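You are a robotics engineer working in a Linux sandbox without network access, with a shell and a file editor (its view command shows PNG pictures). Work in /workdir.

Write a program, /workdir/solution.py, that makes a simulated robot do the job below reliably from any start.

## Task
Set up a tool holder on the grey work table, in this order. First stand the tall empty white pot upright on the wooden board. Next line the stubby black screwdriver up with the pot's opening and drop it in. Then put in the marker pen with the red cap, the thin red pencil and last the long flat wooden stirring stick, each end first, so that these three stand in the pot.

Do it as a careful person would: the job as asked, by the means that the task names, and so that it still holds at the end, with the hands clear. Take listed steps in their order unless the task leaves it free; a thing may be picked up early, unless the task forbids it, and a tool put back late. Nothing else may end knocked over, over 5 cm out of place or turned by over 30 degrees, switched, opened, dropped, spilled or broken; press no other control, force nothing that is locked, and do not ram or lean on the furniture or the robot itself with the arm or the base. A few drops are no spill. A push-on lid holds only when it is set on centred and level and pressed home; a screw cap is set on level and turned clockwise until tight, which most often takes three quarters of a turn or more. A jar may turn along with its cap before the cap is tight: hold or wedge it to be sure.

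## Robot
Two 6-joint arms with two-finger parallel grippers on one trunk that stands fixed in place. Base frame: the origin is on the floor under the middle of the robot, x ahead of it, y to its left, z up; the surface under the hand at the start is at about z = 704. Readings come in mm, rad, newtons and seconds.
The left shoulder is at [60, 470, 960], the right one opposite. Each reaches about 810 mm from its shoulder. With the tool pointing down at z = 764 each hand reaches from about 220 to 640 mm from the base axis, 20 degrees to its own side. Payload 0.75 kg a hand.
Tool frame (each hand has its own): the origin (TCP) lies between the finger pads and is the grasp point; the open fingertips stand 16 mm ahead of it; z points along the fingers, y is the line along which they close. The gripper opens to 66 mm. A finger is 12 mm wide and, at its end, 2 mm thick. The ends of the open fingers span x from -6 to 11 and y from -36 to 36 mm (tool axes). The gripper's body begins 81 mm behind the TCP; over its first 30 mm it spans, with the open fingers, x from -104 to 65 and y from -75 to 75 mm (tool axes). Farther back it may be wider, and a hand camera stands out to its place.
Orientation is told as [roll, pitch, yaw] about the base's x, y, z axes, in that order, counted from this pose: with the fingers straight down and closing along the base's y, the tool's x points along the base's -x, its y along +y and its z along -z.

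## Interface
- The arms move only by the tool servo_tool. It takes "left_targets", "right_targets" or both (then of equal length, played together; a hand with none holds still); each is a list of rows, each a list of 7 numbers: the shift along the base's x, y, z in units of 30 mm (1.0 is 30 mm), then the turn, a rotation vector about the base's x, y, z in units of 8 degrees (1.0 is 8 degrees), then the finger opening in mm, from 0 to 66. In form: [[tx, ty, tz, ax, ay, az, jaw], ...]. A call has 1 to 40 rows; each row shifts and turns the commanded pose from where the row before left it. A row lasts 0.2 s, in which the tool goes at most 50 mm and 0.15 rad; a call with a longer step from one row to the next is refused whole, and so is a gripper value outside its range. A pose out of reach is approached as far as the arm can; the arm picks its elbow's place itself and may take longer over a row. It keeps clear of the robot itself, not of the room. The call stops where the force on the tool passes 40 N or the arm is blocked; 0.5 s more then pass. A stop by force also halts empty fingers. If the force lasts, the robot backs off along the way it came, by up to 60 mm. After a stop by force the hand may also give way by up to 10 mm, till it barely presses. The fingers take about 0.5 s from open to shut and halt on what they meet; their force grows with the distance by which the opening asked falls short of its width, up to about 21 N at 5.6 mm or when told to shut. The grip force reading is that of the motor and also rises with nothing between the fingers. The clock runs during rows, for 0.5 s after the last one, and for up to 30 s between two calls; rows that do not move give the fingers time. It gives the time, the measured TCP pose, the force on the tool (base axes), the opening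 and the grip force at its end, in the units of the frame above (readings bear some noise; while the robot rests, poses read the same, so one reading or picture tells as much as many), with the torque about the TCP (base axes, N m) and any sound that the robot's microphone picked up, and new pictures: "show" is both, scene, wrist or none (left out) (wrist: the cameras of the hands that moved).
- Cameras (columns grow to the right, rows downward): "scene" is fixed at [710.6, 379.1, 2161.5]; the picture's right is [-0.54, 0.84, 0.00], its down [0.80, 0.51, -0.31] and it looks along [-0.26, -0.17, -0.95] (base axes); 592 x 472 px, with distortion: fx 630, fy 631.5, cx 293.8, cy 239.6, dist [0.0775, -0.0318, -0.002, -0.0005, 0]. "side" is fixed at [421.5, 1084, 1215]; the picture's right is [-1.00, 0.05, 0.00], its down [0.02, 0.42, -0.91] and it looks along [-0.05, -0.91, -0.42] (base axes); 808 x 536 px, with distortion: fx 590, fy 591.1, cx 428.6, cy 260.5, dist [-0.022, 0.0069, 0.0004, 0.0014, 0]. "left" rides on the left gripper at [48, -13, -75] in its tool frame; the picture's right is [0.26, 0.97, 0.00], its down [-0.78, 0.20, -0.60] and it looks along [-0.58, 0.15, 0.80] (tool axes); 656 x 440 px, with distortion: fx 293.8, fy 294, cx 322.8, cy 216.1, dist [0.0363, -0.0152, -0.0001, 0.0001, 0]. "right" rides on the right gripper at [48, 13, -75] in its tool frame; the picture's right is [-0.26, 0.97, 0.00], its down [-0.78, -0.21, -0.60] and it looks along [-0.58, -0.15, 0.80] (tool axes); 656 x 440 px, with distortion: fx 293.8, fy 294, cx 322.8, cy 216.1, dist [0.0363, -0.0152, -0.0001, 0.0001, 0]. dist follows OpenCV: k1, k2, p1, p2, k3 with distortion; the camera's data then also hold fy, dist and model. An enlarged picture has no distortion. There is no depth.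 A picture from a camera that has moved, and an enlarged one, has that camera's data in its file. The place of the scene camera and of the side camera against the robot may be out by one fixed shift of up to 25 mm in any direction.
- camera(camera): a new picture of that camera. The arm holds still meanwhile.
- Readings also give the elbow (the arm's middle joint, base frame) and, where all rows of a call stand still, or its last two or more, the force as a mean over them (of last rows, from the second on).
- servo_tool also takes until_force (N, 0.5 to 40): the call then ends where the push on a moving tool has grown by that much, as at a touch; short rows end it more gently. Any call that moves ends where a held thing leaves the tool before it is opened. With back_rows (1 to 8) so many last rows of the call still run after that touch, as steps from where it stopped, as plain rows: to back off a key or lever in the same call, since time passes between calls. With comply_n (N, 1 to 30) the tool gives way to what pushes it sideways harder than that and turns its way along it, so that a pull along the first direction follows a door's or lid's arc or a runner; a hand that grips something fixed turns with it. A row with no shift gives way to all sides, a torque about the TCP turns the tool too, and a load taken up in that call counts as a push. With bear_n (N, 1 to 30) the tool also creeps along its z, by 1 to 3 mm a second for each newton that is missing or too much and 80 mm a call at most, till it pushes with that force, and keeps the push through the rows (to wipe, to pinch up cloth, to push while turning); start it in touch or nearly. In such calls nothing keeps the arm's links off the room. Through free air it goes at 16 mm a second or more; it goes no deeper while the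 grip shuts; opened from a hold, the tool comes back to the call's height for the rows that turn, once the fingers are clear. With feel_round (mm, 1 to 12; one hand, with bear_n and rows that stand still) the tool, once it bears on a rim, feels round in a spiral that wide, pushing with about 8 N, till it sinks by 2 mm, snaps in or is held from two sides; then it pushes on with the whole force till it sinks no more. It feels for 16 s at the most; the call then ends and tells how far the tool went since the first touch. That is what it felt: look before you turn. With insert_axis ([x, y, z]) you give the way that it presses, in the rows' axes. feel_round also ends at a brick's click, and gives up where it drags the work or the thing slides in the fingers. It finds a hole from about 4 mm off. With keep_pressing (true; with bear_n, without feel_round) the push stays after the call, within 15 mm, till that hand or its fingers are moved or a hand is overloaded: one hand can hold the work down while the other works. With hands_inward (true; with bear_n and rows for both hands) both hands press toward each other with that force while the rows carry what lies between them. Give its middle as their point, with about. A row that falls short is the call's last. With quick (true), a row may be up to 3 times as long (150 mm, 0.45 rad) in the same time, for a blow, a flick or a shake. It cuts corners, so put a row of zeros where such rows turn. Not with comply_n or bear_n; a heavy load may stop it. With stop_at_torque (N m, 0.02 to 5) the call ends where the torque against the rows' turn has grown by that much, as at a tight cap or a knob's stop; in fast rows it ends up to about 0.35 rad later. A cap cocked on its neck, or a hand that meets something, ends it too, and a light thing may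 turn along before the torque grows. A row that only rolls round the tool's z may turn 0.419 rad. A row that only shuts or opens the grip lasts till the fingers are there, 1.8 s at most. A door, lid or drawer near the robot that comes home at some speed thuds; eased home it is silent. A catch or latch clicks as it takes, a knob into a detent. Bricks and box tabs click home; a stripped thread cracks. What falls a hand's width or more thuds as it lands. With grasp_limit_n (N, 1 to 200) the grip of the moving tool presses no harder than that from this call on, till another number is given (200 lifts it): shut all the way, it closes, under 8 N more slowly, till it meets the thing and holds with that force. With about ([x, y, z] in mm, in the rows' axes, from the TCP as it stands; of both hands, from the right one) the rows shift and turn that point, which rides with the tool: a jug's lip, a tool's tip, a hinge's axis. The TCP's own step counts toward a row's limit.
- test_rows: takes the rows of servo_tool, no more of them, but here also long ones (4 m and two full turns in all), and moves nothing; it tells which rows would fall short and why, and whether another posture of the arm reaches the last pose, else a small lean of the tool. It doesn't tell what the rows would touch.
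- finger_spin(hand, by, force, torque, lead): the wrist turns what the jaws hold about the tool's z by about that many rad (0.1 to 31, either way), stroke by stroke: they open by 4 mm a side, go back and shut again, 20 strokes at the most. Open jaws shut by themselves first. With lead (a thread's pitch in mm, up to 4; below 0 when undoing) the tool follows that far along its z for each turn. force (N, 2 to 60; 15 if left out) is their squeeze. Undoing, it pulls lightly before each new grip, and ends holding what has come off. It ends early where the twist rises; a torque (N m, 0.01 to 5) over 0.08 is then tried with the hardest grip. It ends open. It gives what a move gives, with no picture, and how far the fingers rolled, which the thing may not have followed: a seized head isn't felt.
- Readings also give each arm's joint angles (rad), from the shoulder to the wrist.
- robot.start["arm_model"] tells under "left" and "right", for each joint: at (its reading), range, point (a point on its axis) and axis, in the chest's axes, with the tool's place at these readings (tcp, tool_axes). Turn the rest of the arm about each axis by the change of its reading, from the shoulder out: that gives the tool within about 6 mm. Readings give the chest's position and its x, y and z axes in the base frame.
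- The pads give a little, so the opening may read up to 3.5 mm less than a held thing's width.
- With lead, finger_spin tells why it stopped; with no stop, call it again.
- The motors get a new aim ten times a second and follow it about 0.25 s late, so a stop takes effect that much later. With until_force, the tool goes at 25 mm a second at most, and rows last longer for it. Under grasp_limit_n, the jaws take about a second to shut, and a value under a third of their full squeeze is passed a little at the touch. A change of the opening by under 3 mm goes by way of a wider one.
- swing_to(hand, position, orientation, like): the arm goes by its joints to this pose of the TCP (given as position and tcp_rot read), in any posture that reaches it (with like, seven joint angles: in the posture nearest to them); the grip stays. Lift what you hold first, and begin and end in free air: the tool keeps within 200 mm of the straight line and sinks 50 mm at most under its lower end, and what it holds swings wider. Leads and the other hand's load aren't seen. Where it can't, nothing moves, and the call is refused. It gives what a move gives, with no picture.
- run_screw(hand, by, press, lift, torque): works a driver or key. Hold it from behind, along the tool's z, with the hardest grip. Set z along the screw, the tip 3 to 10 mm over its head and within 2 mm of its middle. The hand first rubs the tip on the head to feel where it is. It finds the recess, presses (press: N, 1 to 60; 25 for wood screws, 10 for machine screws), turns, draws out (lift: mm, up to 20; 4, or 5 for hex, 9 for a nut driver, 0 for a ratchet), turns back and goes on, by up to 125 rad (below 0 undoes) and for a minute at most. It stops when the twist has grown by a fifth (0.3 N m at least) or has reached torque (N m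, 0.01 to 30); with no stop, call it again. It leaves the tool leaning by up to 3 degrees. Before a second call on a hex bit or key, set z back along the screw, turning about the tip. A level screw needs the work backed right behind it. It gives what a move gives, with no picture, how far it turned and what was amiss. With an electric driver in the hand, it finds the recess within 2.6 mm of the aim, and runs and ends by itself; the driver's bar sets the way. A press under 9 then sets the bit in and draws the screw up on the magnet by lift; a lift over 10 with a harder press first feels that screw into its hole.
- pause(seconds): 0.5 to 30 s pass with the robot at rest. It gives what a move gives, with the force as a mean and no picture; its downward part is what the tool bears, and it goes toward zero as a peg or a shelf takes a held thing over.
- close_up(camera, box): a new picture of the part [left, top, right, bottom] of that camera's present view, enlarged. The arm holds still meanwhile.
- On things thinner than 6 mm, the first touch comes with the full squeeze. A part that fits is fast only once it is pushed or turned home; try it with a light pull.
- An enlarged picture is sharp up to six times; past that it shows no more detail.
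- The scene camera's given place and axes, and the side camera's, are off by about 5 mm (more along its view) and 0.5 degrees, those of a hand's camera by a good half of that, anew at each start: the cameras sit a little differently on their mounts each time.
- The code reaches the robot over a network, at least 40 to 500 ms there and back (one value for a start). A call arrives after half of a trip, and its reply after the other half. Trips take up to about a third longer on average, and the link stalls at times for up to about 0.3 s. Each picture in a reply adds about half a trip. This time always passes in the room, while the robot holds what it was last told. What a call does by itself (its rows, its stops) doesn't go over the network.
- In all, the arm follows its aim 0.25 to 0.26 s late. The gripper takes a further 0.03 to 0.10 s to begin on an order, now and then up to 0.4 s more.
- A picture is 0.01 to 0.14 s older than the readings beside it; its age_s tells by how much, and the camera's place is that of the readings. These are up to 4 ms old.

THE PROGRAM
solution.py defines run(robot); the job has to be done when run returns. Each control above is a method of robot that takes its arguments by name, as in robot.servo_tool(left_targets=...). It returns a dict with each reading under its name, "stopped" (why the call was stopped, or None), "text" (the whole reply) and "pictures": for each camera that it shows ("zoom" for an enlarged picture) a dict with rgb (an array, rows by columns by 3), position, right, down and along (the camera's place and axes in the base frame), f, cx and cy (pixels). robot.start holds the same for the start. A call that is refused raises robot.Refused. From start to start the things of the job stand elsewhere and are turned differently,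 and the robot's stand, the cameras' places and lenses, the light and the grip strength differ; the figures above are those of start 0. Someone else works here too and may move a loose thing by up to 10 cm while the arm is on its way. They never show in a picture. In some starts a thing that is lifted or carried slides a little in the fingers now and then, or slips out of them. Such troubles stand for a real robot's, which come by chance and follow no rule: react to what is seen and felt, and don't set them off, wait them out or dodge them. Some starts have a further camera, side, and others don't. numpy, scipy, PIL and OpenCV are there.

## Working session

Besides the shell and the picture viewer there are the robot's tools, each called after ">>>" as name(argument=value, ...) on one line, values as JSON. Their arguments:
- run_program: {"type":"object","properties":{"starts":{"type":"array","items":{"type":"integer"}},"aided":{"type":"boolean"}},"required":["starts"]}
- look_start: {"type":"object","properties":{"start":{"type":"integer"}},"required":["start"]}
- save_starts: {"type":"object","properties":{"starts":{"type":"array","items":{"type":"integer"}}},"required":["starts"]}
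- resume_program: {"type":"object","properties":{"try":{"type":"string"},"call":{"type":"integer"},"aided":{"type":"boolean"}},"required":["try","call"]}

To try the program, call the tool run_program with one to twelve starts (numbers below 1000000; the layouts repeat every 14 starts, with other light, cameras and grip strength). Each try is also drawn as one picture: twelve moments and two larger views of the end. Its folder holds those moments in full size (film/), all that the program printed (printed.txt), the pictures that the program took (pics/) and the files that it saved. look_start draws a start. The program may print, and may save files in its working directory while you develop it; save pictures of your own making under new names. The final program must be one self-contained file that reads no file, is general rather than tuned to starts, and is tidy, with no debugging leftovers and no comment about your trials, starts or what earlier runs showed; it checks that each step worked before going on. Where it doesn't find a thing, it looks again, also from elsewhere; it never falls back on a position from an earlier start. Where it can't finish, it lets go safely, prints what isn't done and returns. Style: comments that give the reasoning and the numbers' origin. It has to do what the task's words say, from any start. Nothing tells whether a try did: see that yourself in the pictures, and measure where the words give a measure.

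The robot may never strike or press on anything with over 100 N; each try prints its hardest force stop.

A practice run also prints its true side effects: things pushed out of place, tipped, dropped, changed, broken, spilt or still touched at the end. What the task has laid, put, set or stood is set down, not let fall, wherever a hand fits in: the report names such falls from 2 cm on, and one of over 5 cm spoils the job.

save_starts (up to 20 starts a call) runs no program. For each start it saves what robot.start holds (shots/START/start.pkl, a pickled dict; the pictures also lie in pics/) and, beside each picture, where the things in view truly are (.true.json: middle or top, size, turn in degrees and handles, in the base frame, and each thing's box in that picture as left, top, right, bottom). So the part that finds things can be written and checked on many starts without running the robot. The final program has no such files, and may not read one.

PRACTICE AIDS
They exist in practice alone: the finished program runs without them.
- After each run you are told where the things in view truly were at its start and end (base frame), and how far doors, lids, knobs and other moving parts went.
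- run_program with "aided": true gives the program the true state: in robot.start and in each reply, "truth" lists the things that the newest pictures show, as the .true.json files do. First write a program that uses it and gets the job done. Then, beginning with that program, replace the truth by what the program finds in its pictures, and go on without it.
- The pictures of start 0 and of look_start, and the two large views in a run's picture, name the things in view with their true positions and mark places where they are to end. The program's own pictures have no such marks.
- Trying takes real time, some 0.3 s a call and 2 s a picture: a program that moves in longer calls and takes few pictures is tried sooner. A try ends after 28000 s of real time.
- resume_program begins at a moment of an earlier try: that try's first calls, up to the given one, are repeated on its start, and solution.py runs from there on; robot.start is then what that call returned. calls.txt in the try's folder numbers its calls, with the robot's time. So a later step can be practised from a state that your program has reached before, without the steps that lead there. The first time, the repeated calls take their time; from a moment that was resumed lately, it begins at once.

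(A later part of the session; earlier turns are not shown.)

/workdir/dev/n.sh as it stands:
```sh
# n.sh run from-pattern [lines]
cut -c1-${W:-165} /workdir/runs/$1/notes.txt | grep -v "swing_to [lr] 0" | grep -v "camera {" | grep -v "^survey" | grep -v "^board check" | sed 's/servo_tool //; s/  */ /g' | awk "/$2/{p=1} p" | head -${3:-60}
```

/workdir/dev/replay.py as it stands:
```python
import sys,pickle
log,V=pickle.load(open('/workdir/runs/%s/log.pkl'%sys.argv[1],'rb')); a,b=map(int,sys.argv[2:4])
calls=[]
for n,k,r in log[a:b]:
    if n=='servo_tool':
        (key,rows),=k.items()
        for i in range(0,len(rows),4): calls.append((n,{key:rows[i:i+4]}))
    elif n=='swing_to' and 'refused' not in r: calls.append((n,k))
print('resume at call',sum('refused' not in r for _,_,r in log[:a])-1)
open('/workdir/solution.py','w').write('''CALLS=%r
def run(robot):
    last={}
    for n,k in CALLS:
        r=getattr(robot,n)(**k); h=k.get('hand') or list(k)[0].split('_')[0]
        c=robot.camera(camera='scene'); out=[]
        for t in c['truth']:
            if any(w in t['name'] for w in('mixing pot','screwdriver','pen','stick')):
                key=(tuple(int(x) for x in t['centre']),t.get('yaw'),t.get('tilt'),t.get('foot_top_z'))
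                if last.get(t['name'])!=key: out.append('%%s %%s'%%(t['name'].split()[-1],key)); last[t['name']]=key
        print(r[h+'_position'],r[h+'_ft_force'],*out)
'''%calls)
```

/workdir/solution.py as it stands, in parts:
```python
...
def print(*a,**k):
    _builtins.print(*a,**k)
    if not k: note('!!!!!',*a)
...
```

>>> run_program(starts=[85,86,91,75,71,79,72,73], aided=true)

```text
start 85: the program ran to its end; ended at 392 s after 320 calls; force stops 0; side effects: none; picture: runs/037_start85/film.png
truly, at the start (base frame, mm): mixing pot middle [471.0, 279.0, 769.0], turned -174.0 degrees; sample board middle [389.0, 36.0, 710.0], turned 98.0 degrees; stubby screwdriver middle [377.0, -335.0, 720.0], turned 61.0 degrees; marker pen middle [430.0, -120.0, 713.0], turned 0.0 degrees; pencil middle [512.0, -280.0, 708.0], turned -144.0 degrees; stirring stick middle [519.0, 475.0, 708.0], turned 123.0 degrees
truly, at the end (base frame, mm): mixing pot middle [392.0, 28.0, 781.0], turned -172.0 degrees; sample board middle [389.0, 36.0, 710.0], turned 98.0 degrees; stubby screwdriver middle [391.0, 23.0, 737.0], turned 113.0 degrees; marker pen middle [420.0, 58.0, 787.0], turned -139.0 degrees; pencil middle [399.0, 21.0, 786.0], turned -11.0 degrees; stirring stick middle [352.0, -12.0, 840.0], turned -121.0 degrees; lifter lever middle [409.0, -700.0, 766.0], turned to 48.0 degrees (shut 48.0, open 0.0); suction lifter middle [430.0, -700.0, 760.0], turned -90.0 degrees
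truly, parts that move: lifter lever turns from 48 (shut) to 0 (open) degrees: 48 at the start, 48 to 48 on the way, 48 at the end

start 86: the program ran to its end; ended at 463 s after 357 calls; force stops 0; side effects: none; picture: runs/037_start86/film.png
truly, at the start (base frame, mm): mixing pot middle [365.0, 486.0, 769.0], turned 38.0 degrees; sample board middle [381.0, 100.0, 710.0], turned 66.0 degrees; stubby screwdriver middle [510.0, -226.0, 720.0], turned -4.0 degrees; marker pen middle [402.0, -93.0, 713.0], turned -14.0 degrees; pencil middle [307.0, -185.0, 708.0], turned 24.0 degrees; stirring stick middle [393.0, 610.0, 708.0], turned 2.0 degrees; tiling sponge middle [630.0, 575.0, 727.0]
truly, at the end (base frame, mm): mixing pot middle [379.0, 109.0, 781.0], turned 38.0 degrees; sample board middle [381.0, 100.0, 710.0], turned 66.0 degrees; stubby screwdriver middle [391.0, 108.0, 736.0], turned -108.0 degrees; marker pen middle [347.0, 88.0, 787.0], turned 42.0 degrees; pencil middle [388.0, 111.0, 786.0], turned -30.0 degrees; stirring stick middle [402.0, 58.0, 839.0], turned -73.0 degrees; lifter lever middle [359.0, -600.0, 766.0], turned to 48.0 degrees (shut 48.0, open 0.0); suction lifter middle [380.0, -600.0, 760.0], turned -90.0 degrees
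truly, parts that move: lifter lever turns from 48 (shut) to 0 (open) degrees: 48 at the start, 48 to 48 on the way, 48 at the end
Setback while standing the pot on the board: the pot is not where it was

start 91: the program ran to its end; ended at 415 s after 309 calls; force stops 0; side effects: none; picture: runs/037_start91/film.png
truly, at the start (base frame, mm): mixing pot middle [418.0, 339.0, 769.0], turned 97.0 degrees; sample board middle [345.0, 134.0, 710.0], turned 170.0 degrees; stubby screwdriver middle [305.0, -129.0, 720.0], turned -103.0 degrees; marker pen middle [389.0, -24.0, 713.0], turned 171.0 degrees; pencil middle [474.0, -193.0, 708.0], turned -103.0 degrees; stirring stick middle [359.0, 495.0, 708.0], turned -11.0 degrees
truly, at the end (base frame, mm): mixing pot middle [343.0, 140.0, 781.0], turned 102.0 degrees; sample board middle [345.0, 134.0, 710.0], turned 170.0 degrees; stubby screwdriver middle [348.0, 143.0, 737.0], turned -103.0 degrees; marker pen middle [308.0, 121.0, 787.0], turned -148.0 degrees; pencil middle [392.0, 123.0, 805.0], turned -14.0 degrees; stirring stick middle [295.0, 165.0, 834.0], turned 155.0 degrees; lifter lever middle [358.0, -600.0, 766.0], turned to 48.0 degrees (shut 48.0, open 0.0); suction lifter middle [380.0, -600.0, 760.0], turned -90.0 degrees
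truly, parts that move: lifter lever turns from 48 (shut) to 0 (open) degrees: 48 at the start, 48 to 48 on the way, 48 at the end

start 75: the program ran to its end; ended at 380 s after 316 calls; force stops 0; side effects: none; picture: runs/037_start75/film.png
truly, at the start (base frame, mm): mixing pot middle [431.0, 372.0, 769.0], turned 57.0 degrees; sample board middle [465.0, 92.0, 710.0], turned -28.0 degrees; stubby screwdriver middle [465.0, -342.0, 720.0], turned -4.0 degrees; marker pen middle [380.0, -97.0, 713.0], turned 156.0 degrees; pencil middle [446.0, -285.0, 708.0], turned 175.0 degrees; stirring stick middle [397.0, 521.0, 708.0], turned 6.0 degrees
truly, at the end (base frame, mm): mixing pot middle [474.0, 93.0, 781.0], turned 57.0 degrees; sample board middle [465.0, 92.0, 710.0], turned -28.0 degrees; stubby screwdriver middle [466.0, 80.0, 729.0], turned 139.0 degrees; marker pen middle [506.0, 113.0, 787.0], turned 26.0 degrees; pencil middle [429.0, 64.0, 805.0], turned -146.0 degrees; stirring stick middle [447.0, 141.0, 839.0], turned 105.0 degrees; lifter lever middle [408.0, -700.0, 766.0], turned to 48.0 degrees (shut 48.0, open 0.0); suction lifter middle [430.0, -700.0, 760.0], turned -90.0 degrees
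truly, parts that move: lifter lever turns from 48 (shut) to 0 (open) degrees: 48 at the start, 48 to 48 on the way, 48 at the end

start 71: the program ran to its end; ended at 382 s after 319 calls; force stops 0; side effects: none; picture: runs/037_start71/film.png
truly, at the start (base frame, mm): mixing pot middle [471.0, 279.0, 769.0], turned -174.0 degrees; sample board middle [389.0, 36.0, 710.0], turned 98.0 degrees; stubby screwdriver middle [377.0, -335.0, 720.0], turned 61.0 degrees; marker pen middle [430.0, -120.0, 713.0], turned 0.0 degrees; pencil middle [512.0, -280.0, 708.0], turned -144.0 degrees; stirring stick middle [519.0, 475.0, 708.0], turned 123.0 degrees
truly, at the end (base frame, mm): mixing pot middle [394.0, 43.0, 781.0], turned -172.0 degrees; sample board middle [389.0, 36.0, 710.0], turned 98.0 degrees; stubby screwdriver middle [389.0, 51.0, 734.0], turned -148.0 degrees; marker pen middle [430.0, 28.0, 787.0], turned 162.0 degrees; pencil middle [382.0, -7.0, 805.0], turned -112.0 degrees; stirring stick middle [339.0, 55.0, 838.0], turned 175.0 degrees; lifter lever middle [409.0, -700.0, 766.0], turned to 48.0 degrees (shut 48.0, open 0.0); suction lifter middle [430.0, -700.0, 760.0], turned -90.0 degrees
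truly, parts that move: lifter lever turns from 48 (shut) to 0 (open) degrees: 48 at the start, 48 to 48 on the way, 48 at the end
Setback while standing the pot on the board: the pot is not where it was

start 79: the program ran to its end; ended at 410 s after 356 calls; force stops 0; side effects: none; picture: runs/037_start79/film.png
truly, at the start (base frame, mm): mixing pot middle [460.0, 213.0, 769.0], turned -131.0 degrees; sample board middle [442.0, -13.0, 710.0], turned 4.0 degrees; stubby screwdriver middle [335.0, -377.0, 720.0], turned -41.0 degrees; marker pen middle [554.0, -194.0, 713.0], turned -62.0 degrees; pencil middle [365.0, -202.0, 708.0], turned -49.0 degrees; stirring stick middle [411.0, 364.0, 708.0], turned -8.0 degrees
truly, at the end (base frame, mm): mixing pot middle [428.0, -12.0, 781.0], turned -133.0 degrees; sample board middle [442.0, -13.0, 710.0], turned 4.0 degrees; stubby screwdriver middle [422.0, -18.0, 736.0], turned -13.0 degrees; marker pen middle [440.0, 25.0, 787.0], turned 79.0 degrees; pencil middle [413.0, -62.0, 805.0], turned 73.0 degrees; stirring stick middle [451.0, -65.0, 838.0], turned -68.0 degrees
truly, parts that move: lifter lever turns from 48 (shut) to 0 (open) degrees: 48 at the start, 48 to 48 on the way, 48 at the end
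Setback while standing the pot on the board: the pot is not where it was

start 72: the program ran to its end; ended at 470 s after 347 calls; force stops 0; side effects: none; picture: runs/037_start72/film.png
truly, at the start (base frame, mm): mixing pot middle [365.0, 486.0, 769.0], turned 38.0 degrees; sample board middle [381.0, 100.0, 710.0], turned 66.0 degrees; stubby screwdriver middle [510.0, -226.0, 720.0], turned -4.0 degrees; marker pen middle [402.0, -93.0, 713.0], turned -14.0 degrees; pencil middle [307.0, -186.0, 708.0], turned 24.0 degrees; stirring stick middle [393.0, 610.0, 708.0], turned 2.0 degrees
truly, at the end (base frame, mm): mixing pot middle [384.0, 104.0, 781.0], turned 36.0 degrees; sample board middle [381.0, 100.0, 710.0], turned 66.0 degrees; stubby screwdriver middle [391.0, 102.0, 736.0], turned -130.0 degrees; marker pen middle [346.0, 96.0, 787.0], turned 15.0 degrees; pencil middle [397.0, 54.0, 805.0], turned -87.0 degrees; stirring stick middle [372.0, 160.0, 837.0], turned 100.0 degrees; lifter lever middle [358.0, -600.0, 766.0], turned to 48.0 degrees (shut 48.0, open 0.0); suction lifter middle [380.0, -600.0, 760.0], turned -90.0 degrees; grout float middle [380.0, -770.0, 739.0], turned -98.0 degrees
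truly, parts that move: lifter lever turns from 48 (shut) to 0 (open) degrees: 48 at the start, 48 to 48 on the way, 48 at the end
Setback while standing the pot on the board: the pot is not where it was

start 73: the program ran to its end; ended at 369 s after 311 calls; force stops 0; side effects: none; picture: runs/037_start73/film.png
truly, at the start (base frame, mm): mixing pot middle [403.0, 213.0, 769.0], turned -82.0 degrees; sample board middle [415.0, -41.0, 710.0], turned 17.0 degrees; stubby screwdriver middle [451.0, -349.0, 720.0], turned -22.0 degrees; marker pen middle [585.0, -186.0, 713.0], turned 77.0 degrees; pencil middle [427.0, -245.0, 708.0], turned 144.0 degrees; stirring stick middle [438.0, 470.0, 708.0], turned -101.0 degrees
truly, at the end (base frame, mm): mixing pot middle [415.0, -29.0, 781.0], turned -82.0 degrees; sample board middle [415.0, -41.0, 710.0], turned 17.0 degrees; stubby screwdriver middle [407.0, -26.0, 736.0], turned -85.0 degrees; marker pen middle [453.0, -37.0, 787.0], turned 155.0 degrees; pencil middle [379.0, -68.0, 805.0], turned -135.0 degrees; stirring stick middle [358.0, -27.0, 839.0], turned -1.0 degrees; lifter lever middle [409.0, -650.0, 766.0], turned to 48.0 degrees (shut 48.0, open 0.0); suction lifter middle [430.0, -650.0, 760.0], turned -90.0 degrees
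truly, parts that move: lifter lever turns from 48 (shut) to 0 (open) degrees: 48 at the start, 48 to 48 on the way, 48 at the end
```

```bash
cd /workdir; for s in 85 86; do echo "#### $s"; sh dev/n.sh 037_start$s "===== pencil" 200 | grep -v "^ #" | cut -c1-150; done
```

```text
#### 85
===== pencil
STATE 4 pencil call 212
locate pencil 0.945129930973053 [ 510.53 -278.65 708. ] [-0.8 -0.6 0. ]
locate pencil 0.9990062467404641 [ 509.56 -281.32 708. ] [-0.81 -0.59 0. ]
PLAN pencil right cost 1.59 end -1 slant 45 lean 0 goal [351.69 4.57 804.78] [-0.19 -0.11 0.98]
low look pencil 0.8999999761581421 [ 0.85 -0.11 0. ]
touch -0.7462042962246187
#239 swing_to REFUSED it found no way there; nothing moved [ 0.51 0.32 0. 1.84 1.63 0.81 -0.73]
HELD pencil middle off (tool axes) [-1.81 -0.71 4.68] tilt 90 expected 78 z [873.0, 1043.0]
hover pot 0.8000791 [395. 30. 716.]
hover pot 0.8000791 [395. 30. 716.]
insert 4.294929053803912
TRUE mixing pot [393.0, 28.0, 781.0] yaw -171.0 tilt 0 [716.0, 846.0]
TRUE stubby screwdriver [392.0, 23.0, 737.0] yaw 113.0 tilt 42 [710.0, 764.0]
TRUE marker pen [421.0, 59.0, 787.0] yaw -139.0 tilt 77 [719.0, 855.0]
TRUE pencil [400.0, 21.0, 786.0] yaw -11.0 tilt 117 [718.0, 854.0]
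refind pot 0.9096489 [392. 28. 716.]
in pot screwdriver 0.9571806568652391 [394.94 24.31 736.5 ] [-0.35 0.94 0. ]
in pot marker 0.872007243335247 [419.41 55.42 787.32] [-0.23 -0.17 -0.96]
in pot pencil 0.9869007105007768 [397.76 21.85 787.17] [ 0.65 -0.13 0.75]
===== stick
STATE 5 stick call 265
locate stick 0.9893520419718698 [516.56 476.38 708. ] [ 0.55 -0.83 0. ]
locate stick 0.9000000134110451 [516.62 476.53 708. ] [-0.55 0.84 0. ]
PLAN stick left cost 0.25 end -1 slant 22 lean 0 goal [355.05 -11.99 839.34] [-0.07 -0.12 0.99]
low look stick 0.5666666701436043 [1.63 1.49 0. ]
touch -0.24120940983289074
HELD stirring stick middle off (tool axes) [ 2.51 -1.49 4.27] tilt 83 expected 81 z [871.0, 1111.0]
hover pot 0.9352847 [393. 28. 716.]
hover pot 0.9352847 [393. 28. 716.]
insert 4.9688633157591084
TRUE mixing pot [392.0, 28.0, 781.0] yaw -172.0 tilt 0 [716.0, 846.0]
TRUE stubby screwdriver [391.0, 23.0, 737.0] yaw 113.0 tilt 42 [710.0, 764.0]
TRUE marker pen [420.0, 58.0, 787.0] yaw -139.0 tilt 77 [719.0, 855.0]
TRUE pencil [399.0, 21.0, 786.0] yaw -11.0 tilt 117 [718.0, 854.0]
TRUE stirring stick [352.0, -12.0, 840.0] yaw -121.0 tilt 84 [720.0, 959.0]
refind pot 0.88791484 [393. 28. 716.]
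in pot screwdriver 0.9351642776280642 [395.94 24.31 736.5 ] [-0.35 0.94 0. ]
in pot marker 0.8704427257180214 [418.47 56.5 787.25] [-0.2 -0.2 -0.96]
in pot pencil 0.9709883870091289 [398.51 21.54 787.03] [ 0.65 -0.12 0.75]
in pot stick 0.92833661288023 [349.58 -15.39 840.03] [ 0.01 0. -1. ]
#### 86
===== pencil
STATE 5 pencil call 248
locate pencil 0.18955964827910066 [ 298.14 -186.94 708. ] [-0.9 -0.43 0. ]
locate pencil 0.5965964496135712 [ 312.14 -180.34 708. ] [0.91 0.42 0. ]
locate pencil 0.9927155538462102 [ 311.97 -181.44 708. ] [0.91 0.42 0. ]
PLAN pencil right cost 1.16 end -1 slant 22 lean 0 goal [365.31 164.35 811.61] [-0.04 0.15 0.99]
low look pencil 0.5900532007217407 [3.4 0.85 0. ]
touch -0.4647273066974549
HELD pencil middle off (tool axes) [ 5.79 -1.71 -3.84] tilt 86 expected 81 z [874.0, 1045.0]
hover pot 0.96993095 [379. 117. 716.]
hover pot 0.96993095 [379. 117. 716.]
insert 0.8763839236850117
TRUE mixing pot [378.0, 112.0, 781.0] yaw 37.0 tilt 0 [716.0, 846.0]
TRUE stubby screwdriver [390.0, 110.0, 736.0] yaw -110.0 tilt 0 [720.0, 753.0]
TRUE marker pen [345.0, 94.0, 787.0] yaw 34.0 tilt 76 [718.0, 855.0]
TRUE pencil [387.0, 114.0, 786.0] yaw -31.0 tilt 95 [719.0, 854.0]
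refind pot 0.94379455 [379. 117. 716.]
in pot screwdriver 0.9014341741800308 [390.89 114.66 736.5 ] [-0.34 -0.94 0. ]
in pot marker 0.8530605435371399 [348.49 99.24 786.67] [ 0.27 0.2 -0.94]
in pot pencil 0.8247103840112686 [392.93 116.29 789.12] [-0.55 0.32 -0.77]
===== stick
STATE 6 stick call 299
locate stick 0.9993209862150252 [385.69 615.35 708. ] [-1. -0.05 0. ]
locate stick 0.850000012665987 [399.82 617.04 708. ] [-1. -0.05 0. ]
locate stick 0.027230672538280487 [454.75 169.58 720. ] [-0.94 0.34 0. ]
locate stick -0.02546640565560665 [266.35 48.31 720. ] [-0.56 -0.83 0. ]
locate stick 0.009148025885224342 [372.58 -8.99 720. ] [-0.94 -0.35 0. ]
locate stick 1.0000000149011612 [385.55 616.14 708. ] [1. 0.04 0. ]
locate stick 0.9000000134110451 [388. 616.37 708. ] [-1. -0.04 0. ]
PLAN stick left cost 0.43 end 1 slant 22 lean -0 goal [405.04 66.17 839.01] [-0.04 0.16 -0.99]
low look stick 0.5666666701436043 [-0.12 -1.97 0. ]
touch 1.2707038060034392
HELD stirring stick middle off (tool axes) [-0.79 -2.44 6.77] tilt 81 expected 80 z [874.0, 1113.0]
hover pot 0.9765561 [380. 117. 716.]
hover pot 0.9765561 [380. 117. 716.]
insert 3.610298716338775
TRUE mixing pot [379.0, 109.0, 781.0] yaw 38.0 tilt 0 [716.0, 846.0]
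TRUE stubby screwdriver [391.0, 108.0, 736.0] yaw -108.0 tilt 0 [720.0, 753.0]
TRUE marker pen [347.0, 88.0, 787.0] yaw 42.0 tilt 76 [718.0, 855.0]
TRUE pencil [388.0, 111.0, 786.0] yaw -30.0 tilt 95 [719.0, 854.0]
TRUE stirring stick [402.0, 58.0, 839.0] yaw -73.0 tilt 79 [720.0, 958.0]
refind pot 0.886845 [380. 114. 716.]
in pot screwdriver 0.9088468469679356 [391.89 111.66 736.5 ] [-0.34 -0.94 0. ]
in pot marker 0.8313391357660294 [350.87 94.84 786.55] [ 0.25 0.23 -0.94]
in pot pencil 0.8031938746571541 [396.47 112.35 790.16] [ 0.54 -0.3 0.79]
in pot stick 0.9755188543349504 [405.87 58.37 840.04] [-0. 0.01 -1. ]
```

```bash
cd /workdir; for s in 85 86 91 75 71 79 72 73; do echo "## $s"; awk '/===== marker/{p=1} p' runs/037_start$s/notes.txt | grep "^insert\|^in pot stick\|PLAN" | cut -c1-130 | sed 's/  */ /g'; done
```

```text
## 85
PLAN marker right cost 1.41 end 1 slant 38 lean -0 goal [419.72 55.72 787.92] [-0.14 -0.14 -0.98]
insert -0.11616508530414649
PLAN pencil right cost 1.59 end -1 slant 45 lean 0 goal [351.69 4.57 804.78] [-0.19 -0.11 0.98]
insert 4.294929053803912
PLAN stick left cost 0.25 end -1 slant 22 lean 0 goal [355.05 -11.99 839.34] [-0.07 -0.12 0.99]
insert 4.9688633157591084
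in pot stick 0.92833661288023 [349.58 -15.39 840.03] [ 0.01 0. -1. ]
## 86
PLAN marker left cost 2.75 end 1 slant 36 lean 15 goal [350.16 99.35 787.78] [ 0.2 0.11 -0.97]
PLAN marker left cost 1.74 end 1 slant -38 lean -0 goal [350.16 99.35 787.78] [ 0.2 0.11 -0.97]
insert 2.2528443957644413
PLAN pencil right cost 1.16 end -1 slant 22 lean 0 goal [365.31 164.35 811.61] [-0.04 0.15 0.99]
insert 0.8763839236850117
PLAN stick left cost 0.43 end 1 slant 22 lean -0 goal [405.04 66.17 839.01] [-0.04 0.16 -0.99]
insert 3.610298716338775
in pot stick 0.9755188543349504 [405.87 58.37 840.04] [-0. 0.01 -1. ]
## 91
PLAN marker left cost 1.22 end -1 slant -38 lean -0 goal [307.6 119.87 788.01] [-0.16 -0.09 0.98]
insert 1.6976365062323566
PLAN pencil right cost 0.67 end -1 slant 30 lean 0 goal [388.24 124.81 805.38] [ 0.17 -0.05 0.98]
insert 4.775635211242047
PLAN stick left cost 0.51 end 1 slant 22 lean -0 goal [290.81 163.34 839.34] [ 0.14 -0.04 -0.99]
insert 5.823767783609583
in pot stick 0.852577731013298 [285.57 165.41 840.01] [ 0.04 -0.05 -1. ]
## 75
PLAN marker left cost 1.51 end -1 slant -38 lean -0 goal [501.84 112.65 787.78] [0.2 0.11 0.97]
insert 3.293507643846283
PLAN pencil right cost 1.23 end -1 slant 38 lean 0 goal [430.85 69.51 805.38] [-0.15 -0.09 0.98]
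insert 3.3244150011772717
PLAN stick left cost 0.45 end -1 slant 22 lean 0 goal [449.66 143.19 839.34] [-0.04 0.14 0.99]
insert 4.794915386643879
in pot stick 0.8288857787847519 [444.87 147.63 839.31] [ 0.14 -0.03 -0.99]
## 71
PLAN marker right cost 3.11 end 1 slant 45 lean -0 goal [426.18 25.15 794.09] [-0.12 0.07 -0.99]
insert 0.3843056713334363
PLAN pencil right cost 1.58 end -1 slant -45 lean -0 goal [383.81 -8.24 805.38] [-0.05 -0.17 0.98]
insert 3.0798849645182145
PLAN stick left cost 0.30 end -1 slant 22 lean 0 goal [343.89 55. 839.34] [-0.14 -0. 0.99]
insert 4.486790429099187
in pot stick 0.9834921695291996 [336.47 56.52 840.06] [ 0.04 -0. -1. ]
## 79
PLAN marker right cost 4.24 end -1 slant 30 lean 15 goal [432.01 19.62 793.61] [0.06 0.24 0.97]
PLAN marker right cost 0.76 end -1 slant 38 lean 0 goal [432.38 21.02 788.01] [0.05 0.18 0.98]
insert 1.8712947145684211
PLAN pencil right cost 0.54 end 1 slant 30 lean -0 goal [408.81 -63.24 805.38] [ 0.05 0.17 -0.98]
insert 4.084353892185391
PLAN stick left cost 0.71 end 1 slant 22 lean -0 goal [449.08 -60.91 839.22] [-0.08 0.13 -0.99]
insert 3.023494418584619
in pot stick 0.9948312314227223 [449.56 -69.12 840.07] [ 0.01 0.04 -1. ]
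## 72
PLAN marker left cost 3.19 end 1 slant 36 lean 15 goal [354.84 103.38 787.78] [ 0.22 0.06 -0.97]
PLAN marker left cost 1.95 end 1 slant 38 lean -0 goal [354.84 103.38 787.78] [ 0.22 0.06 -0.97]
insert 6.267477420404703
PLAN pencil right cost 0.87 end -1 slant 22 lean 0 goal [399.19 63.76 805.38] [ 0.05 -0.17 0.98]
insert 3.7823922145902316
PLAN stick left cost 0.98 end -1 slant 13 lean 0 goal [375. 165.11 839.34] [-0. 0.14 0.99]
insert 4.928862999536932
in pot stick 0.878842830657959 [370.98 171.97 839.73] [ 0.09 -0.06 -0.99]
## 73
PLAN marker right cost 0.79 end 1 slant 38 lean -0 goal [455.02 -37.38 788.01] [-0.18 0.05 -0.98]
insert -0.08192132389513063
PLAN pencil right cost 0.45 end -1 slant 30 lean 0 goal [378.95 -66.05 805.38] [-0.12 -0.12 0.98]
insert 4.640146248927863
PLAN stick left cost 0.36 end -1 slant 22 lean 0 goal [360.83 -31. 839.22] [-0.15 -0. 0.99]
insert 2.7778951292738157
in pot stick 0.893324002623558 [353.94 -28.16 840.06] [ 0.04 0.02 -1. ]
```

```bash
cd /workdir; W=140 sh dev/n.sh 037_start85 "HELD pencil" 26; W=140 sh dev/n.sh 037_start86 "HELD pencil" 28
```

```text
HELD pencil middle off (tool axes) [-1.81 -0.71 4.68] tilt 90 expected 78 z [873.0, 1043.0]
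hover pot 0.8000791 [395. 30. 716.]
hover pot 0.8000791 [395. 30. 716.]
 #248 r 2 t296.2 [ 343. -10. 1013.] [ 0.79 0.38 1.41 0.79 1.08 -1.74] F [4. 2. 6.] P4.3 w 5.5 
 #249 r 1 t297.0 [ 343. -9. 1009.] [ 0.79 0.39 1.41 0.8 1.07 -1.75] F [3. 1. 6.] P4.3 w 5.5 
 #250 r 15 t300.7 [341. -10. 909.] [ 0.79 0.5 1.57 0.94 0.91 -2. ] F [4. 4. 6.] P4.0 w 5.5 
 #251 r 3 t301.9 [342. -9. 899.] [ 0.79 0.52 1.57 0.95 0.89 -2.02] F [3. 2. 6.] P5.0 w 5.5 
 #252 r 3 t303.1 [342. -10. 889.] [ 0.79 0.53 1.59 0.97 0.86 -2.06] F [4. 2. 6.] P4.3 w 5.5 
 #253 r 2 t304.2 [340. -10. 881.] [ 0.79 0.55 1.59 0.99 0.86 -2.08] F [4. 2. 5.] P3.8 w 5.5 
 #254 r 2 t305.2 [339. -10. 875.] [ 0.79 0.56 1.6 1. 0.86 -2.1 ] F [-1. 0. 3.] P3.0 w 5.5 
 #255 r 1 t306.2 [340. -10. 873.] [ 0.79 0.56 1.6 1.01 0.85 -2.11] F [4. 4. 5.] P4.1 w 5.5 
insert 4.294929053803912
 #256 r 8 t308.9 [340. -10. 870.] [ 0.79 0.57 1.6 1.01 0.85 -2.11] F [4. 0. 4.] P3.3 w 37.7 
 #257 r 2 t309.9 [338. -13. 868.] [ 0.79 0.57 1.6 0.99 0.86 -2.09] F [-2. -1. -3.] P-2.7 w 37.7 
 #258 r 2 t310.9 [338. -12. 870.] [ 0.79 0.57 1.6 0.99 0.86 -2.07] F [-2. -1. -8.] P-6.5 w 37.7 
 #259 r 2 t312.0 [339. -10. 882.] [ 0.79 0.55 1.6 0.99 0.86 -2.07] F [ 1. -1. -8.] P-6.8 w 37.7 
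 #260 r 7 t314.0 [350. -27. 917.] [ 0.74 0.47 1.6 0.95 0.93 -2.05] F [13. 13. -6.] P-8.4 w 37.7 
 #261 r 7 t316.1 [350. -28. 986.] [ 0.74 0.38 1.49 0.84 1.06 -1.85] F [-2. -1. -9.] P-7.6 w 37.7 
 #262 r 2 t317.3 [350. -28. 988.] [ 0.74 0.38 1.49 0.84 1.06 -1.85] F [-2. -2. -8.] P-6.0 w 65.5 
TRUE mixing pot [393.0, 28.0, 781.0] yaw -171.0 tilt 0 [716.0, 846.0]
TRUE stubby screwdriver [392.0, 23.0, 737.0] yaw 113.0 tilt 42 [710.0, 764.0]
TRUE marker pen [421.0, 59.0, 787.0] yaw -139.0 tilt 77 [719.0, 855.0]
TRUE pencil [400.0, 21.0, 786.0] yaw -11.0 tilt 117 [718.0, 854.0]
refind pot 0.9096489 [392. 28. 716.]
in pot screwdriver 0.9571806568652391 [394.94 24.31 736.5 ] [-0.35 0.94 0. ]
in pot marker 0.872007243335247 [419.41 55.42 787.32] [-0.23 -0.17 -0.96]
HELD pencil middle off (tool axes) [ 5.79 -1.71 -3.84] tilt 86 expected 81 z [874.0, 1045.0]
hover pot 0.96993095 [379. 117. 716.]
hover pot 0.96993095 [379. 117. 716.]
 #277 r 2 t357.3 [ 354. 163. 1015.] [ 1.28 0.72 1. -1.04 0.62 0.99] F [2. 6. 5.] P2.5 w 6.6 
 #278 r 1 t358.2 [ 352. 163. 1011.] [ 1.28 0.73 1.01 -1.05 0.62 0.99] F [-1. -7. 3.] P3.8 w 6.6 
 #279 r 14 t361.7 [353. 163. 916.] [ 1.28 0.84 1.12 -1.35 0.55 1.35] F [0. 3. 5.] P3.9 w 6.6 
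 #280 r 3 t363.0 [352. 165. 906.] [ 1.28 0.86 1.13 -1.43 0.53 1.44] F [1. 3. 5.] P3.7 w 6.6 
 #281 r 3 t364.3 [353. 165. 896.] [ 1.28 0.87 1.14 -1.48 0.52 1.48] F [-0. 3. 5.] P3.6 w 6.5 
 #282 r 2 t365.4 [354. 165. 890.] [ 1.28 0.88 1.15 -1.51 0.51 1.52] F [0. 2. 5.] P3.5 w 6.5 
 #283 r 2 t366.6 [354. 162. 879.] [ 1.28 0.9 1.14 -1.51 0.52 1.51] F [ -4. -17. 6.] P4.7 w 6.5 
insert 0.8763839236850117
 #284 r 8 t369.3 [354. 163. 879.] [ 1.28 0.9 1.14 -1.51 0.52 1.51] F [ -4. -18. 6.] P5.2 w 38.1 
 #285 r 2 t370.4 [354. 161. 876.] [ 1.28 0.9 1.14 -1.46 0.52 1.47] F [-3. -8. -2.] P-1.3 w 38.1 
 #286 r 2 t371.5 [354. 163. 880.] [ 1.28 0.9 1.13 -1.46 0.52 1.46] F [-1. -6. -5.] P-3.7 w 38.1 
 #287 r 2 t372.6 [355. 164. 885.] [ 1.28 0.9 1.13 -1.47 0.53 1.47] F [ 6. 21. -10.] P-8.1 w 38.1 
 #288 r 7 t374.7 [333. 144. 909.] [ 1.31 0.77 1.29 -1.52 0.55 1.54] F [ 6. 21. -8.] P-7.4 w 38.1 
 #289 r 7 t376.8 [333. 147. 980.] [ 1.31 0.67 1.21 -1.23 0.59 1.2 ] F [ 0. 1. -8.] P-6.8 w 38.1 
 #290 r 2 t378.1 [333. 147. 981.] [ 1.31 0.67 1.21 -1.23 0.59 1.2 ] F [ 3. 7. -7.] P-6.9 w 65.9 
TRUE mixing pot [378.0, 112.0, 781.0] yaw 37.0 tilt 0 [716.0, 846.0]
TRUE stubby screwdriver [390.0, 110.0, 736.0] yaw -110.0 tilt 0 [720.0, 753.0]
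TRUE marker pen [345.0, 94.0, 787.0] yaw 34.0 tilt 76 [718.0, 855.0]
TRUE pencil [387.0, 114.0, 786.0] yaw -31.0 tilt 95 [719.0, 854.0]
refind pot 0.94379455 [379. 117. 716.]
in pot screwdriver 0.9014341741800308 [390.89 114.66 736.5 ] [-0.34 -0.94 0. ]
in pot marker 0.8530605435371399 [348.49 99.24 786.67] [ 0.27 0.2 -0.94]
in pot pencil 0.8247103840112686 [392.93 116.29 789.12] [-0.55 0.32 -0.77]
===== stick
STATE 6 stick call 299
```

```bash
cd /workdir; python3 dev/replay.py 037_start85 254 263
```

```text
resume at call 252
```

>>> resume_program(try="037_start85", call=252, aided=true)

```text
start 85: the program ran to its end; ended at 322 s after 24 calls; force stops 0; side effects: none; picture: runs/038_start85/film.png
truly, at the start (base frame, mm): mixing pot middle [471.0, 279.0, 769.0], turned -174.0 degrees; sample board middle [389.0, 36.0, 710.0], turned 98.0 degrees; stubby screwdriver middle [377.0, -335.0, 720.0], turned 61.0 degrees; marker pen middle [430.0, -120.0, 713.0], turned 0.0 degrees; pencil middle [512.0, -280.0, 708.0], turned -144.0 degrees; stirring stick middle [519.0, 475.0, 708.0], turned 123.0 degrees
truly, at the end (base frame, mm): mixing pot middle [393.0, 28.0, 781.0], turned -171.0 degrees; sample board middle [389.0, 36.0, 710.0], turned 98.0 degrees; stubby screwdriver middle [392.0, 23.0, 737.0], turned 113.0 degrees; marker pen middle [421.0, 59.0, 787.0], turned -139.0 degrees; pencil middle [400.0, 21.0, 786.0], turned -10.0 degrees; stirring stick middle [519.0, 475.0, 708.0], turned 123.0 degrees
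truly, parts that move: lifter lever turns from 48 (shut) to 0 (open) degrees: 48 at the start, 48 to 48 on the way, 48 at the end
[339.5, -9.5, 876.2] [4.2, 2.9, 5.8] pot ((393, 28, 781), -171.0, 0, [716.0, 846.0]) screwdriver ((392, 23, 737), 113.0, 42, [710.0, 764.0]) pen ((421, 59, 787), -139.0, 77, [719.0, 855.0]) pencil ((347, 8, 810), -127.0, 90, [726.0, 895.0]) stick ((519, 475, 708), 123.0, 0, [704.0, 712.0])
[338.6, -10.0, 871.9] [1.4, -0.6, 4.7] pencil ((347, 8, 806), -127.0, 90, [721.0, 891.0])
[339.4, -10.1, 870.4] [-2.6, -1.7, 3.7] pencil ((400, 21, 786), -10.0, 115, [718.0, 854.0])
[339.2, -10.1, 870.1] [-1.7, -2.5, 2.4]
[337.0, -12.8, 868.3] [-3.4, -2.6, -4.5]
[337.5, -11.9, 870.8] [-3.5, -1.9, -7.9]
[339.3, -10.1, 881.7] [-1.6, -1.3, -9.2]
[345.8, -18.1, 904.5] [10.7, 11.3, -6.1]
[350.5, -27.0, 918.3] [13.0, 13.2, -4.3]
[347.6, -30.2, 956.5] [-1.4, -0.1, -9.4]
[349.5, -29.6, 988.5] [-1.0, 0.7, -8.9]
[349.8, -29.7, 990.0] [1.0, 1.7, -7.0]
```

```bash
cd /workdir; python3 dev/replay.py 037_start86 282 291
```

```text
resume at call 281
```

```bash
cd /workdir; python3 dev/replay.py 037_start85 254 256 >/dev/null; head -1 solution.py > /tmp/calls85.txt; cat > dev/rel.py <<'E'
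import sys
open('/workdir/solution.py','w').write(open(sys.argv[1]).read()+'''
def run(robot):
    key=list(CALLS[0][1])[0]
    def show(tag):
        for t in robot.camera(camera='scene')['truth']:
            if t['name']=='pencil': print(tag,t['centre'],t['yaw'],t['foot_top_z'])
    def jaw(*w): robot.servo_tool(**{key:[[0]*6+[float(x)] for x in w]}); show(w[-1])
    def move(x,y,z): robot.servo_tool(**{key:[[x/60,y/60,z/60,0,0,0,0]]*2}); show('move')
    for n,k in CALLS: robot.servo_tool(**k)
    show('start')
    %s
'''%sys.argv[2])
E
python3 dev/rel.py /tmp/calls85.txt "jaw(9,12,12); jaw(17,22,27,32,38,38); jaw(38,38,38,38,38)"
```

```text
(no output)
```

>>> resume_program(try="037_start85", call=252, aided=true)

```text
start 85: the program ran to its end; ended at 313 s after 9 calls; force stops 0; side effects: none; picture: runs/039_start85/film.png
truly, at the start (base frame, mm): mixing pot middle [471.0, 279.0, 769.0], turned -174.0 degrees; sample board middle [389.0, 36.0, 710.0], turned 98.0 degrees; stubby screwdriver middle [377.0, -335.0, 720.0], turned 61.0 degrees; marker pen middle [430.0, -120.0, 713.0], turned 0.0 degrees; pencil middle [512.0, -280.0, 708.0], turned -144.0 degrees; stirring stick middle [519.0, 475.0, 708.0], turned 123.0 degrees
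truly, at the end (base frame, mm): mixing pot middle [393.0, 28.0, 781.0], turned -171.0 degrees; sample board middle [389.0, 36.0, 710.0], turned 98.0 degrees; stubby screwdriver middle [392.0, 23.0, 737.0], turned 113.0 degrees; marker pen middle [421.0, 59.0, 787.0], turned -139.0 degrees; pencil middle [400.0, 20.0, 786.0], turned -10.0 degrees; stirring stick middle [519.0, 475.0, 708.0], turned 123.0 degrees
start [347.0, 8.0, 805.0] -127.0 [720.0, 890.0]
12 [400.0, 20.0, 786.0] -10.0 [718.0, 854.0]
38 [400.0, 20.0, 786.0] -10.0 [718.0, 854.0]
38 [400.0, 20.0, 786.0] -10.0 [718.0, 854.0]
```

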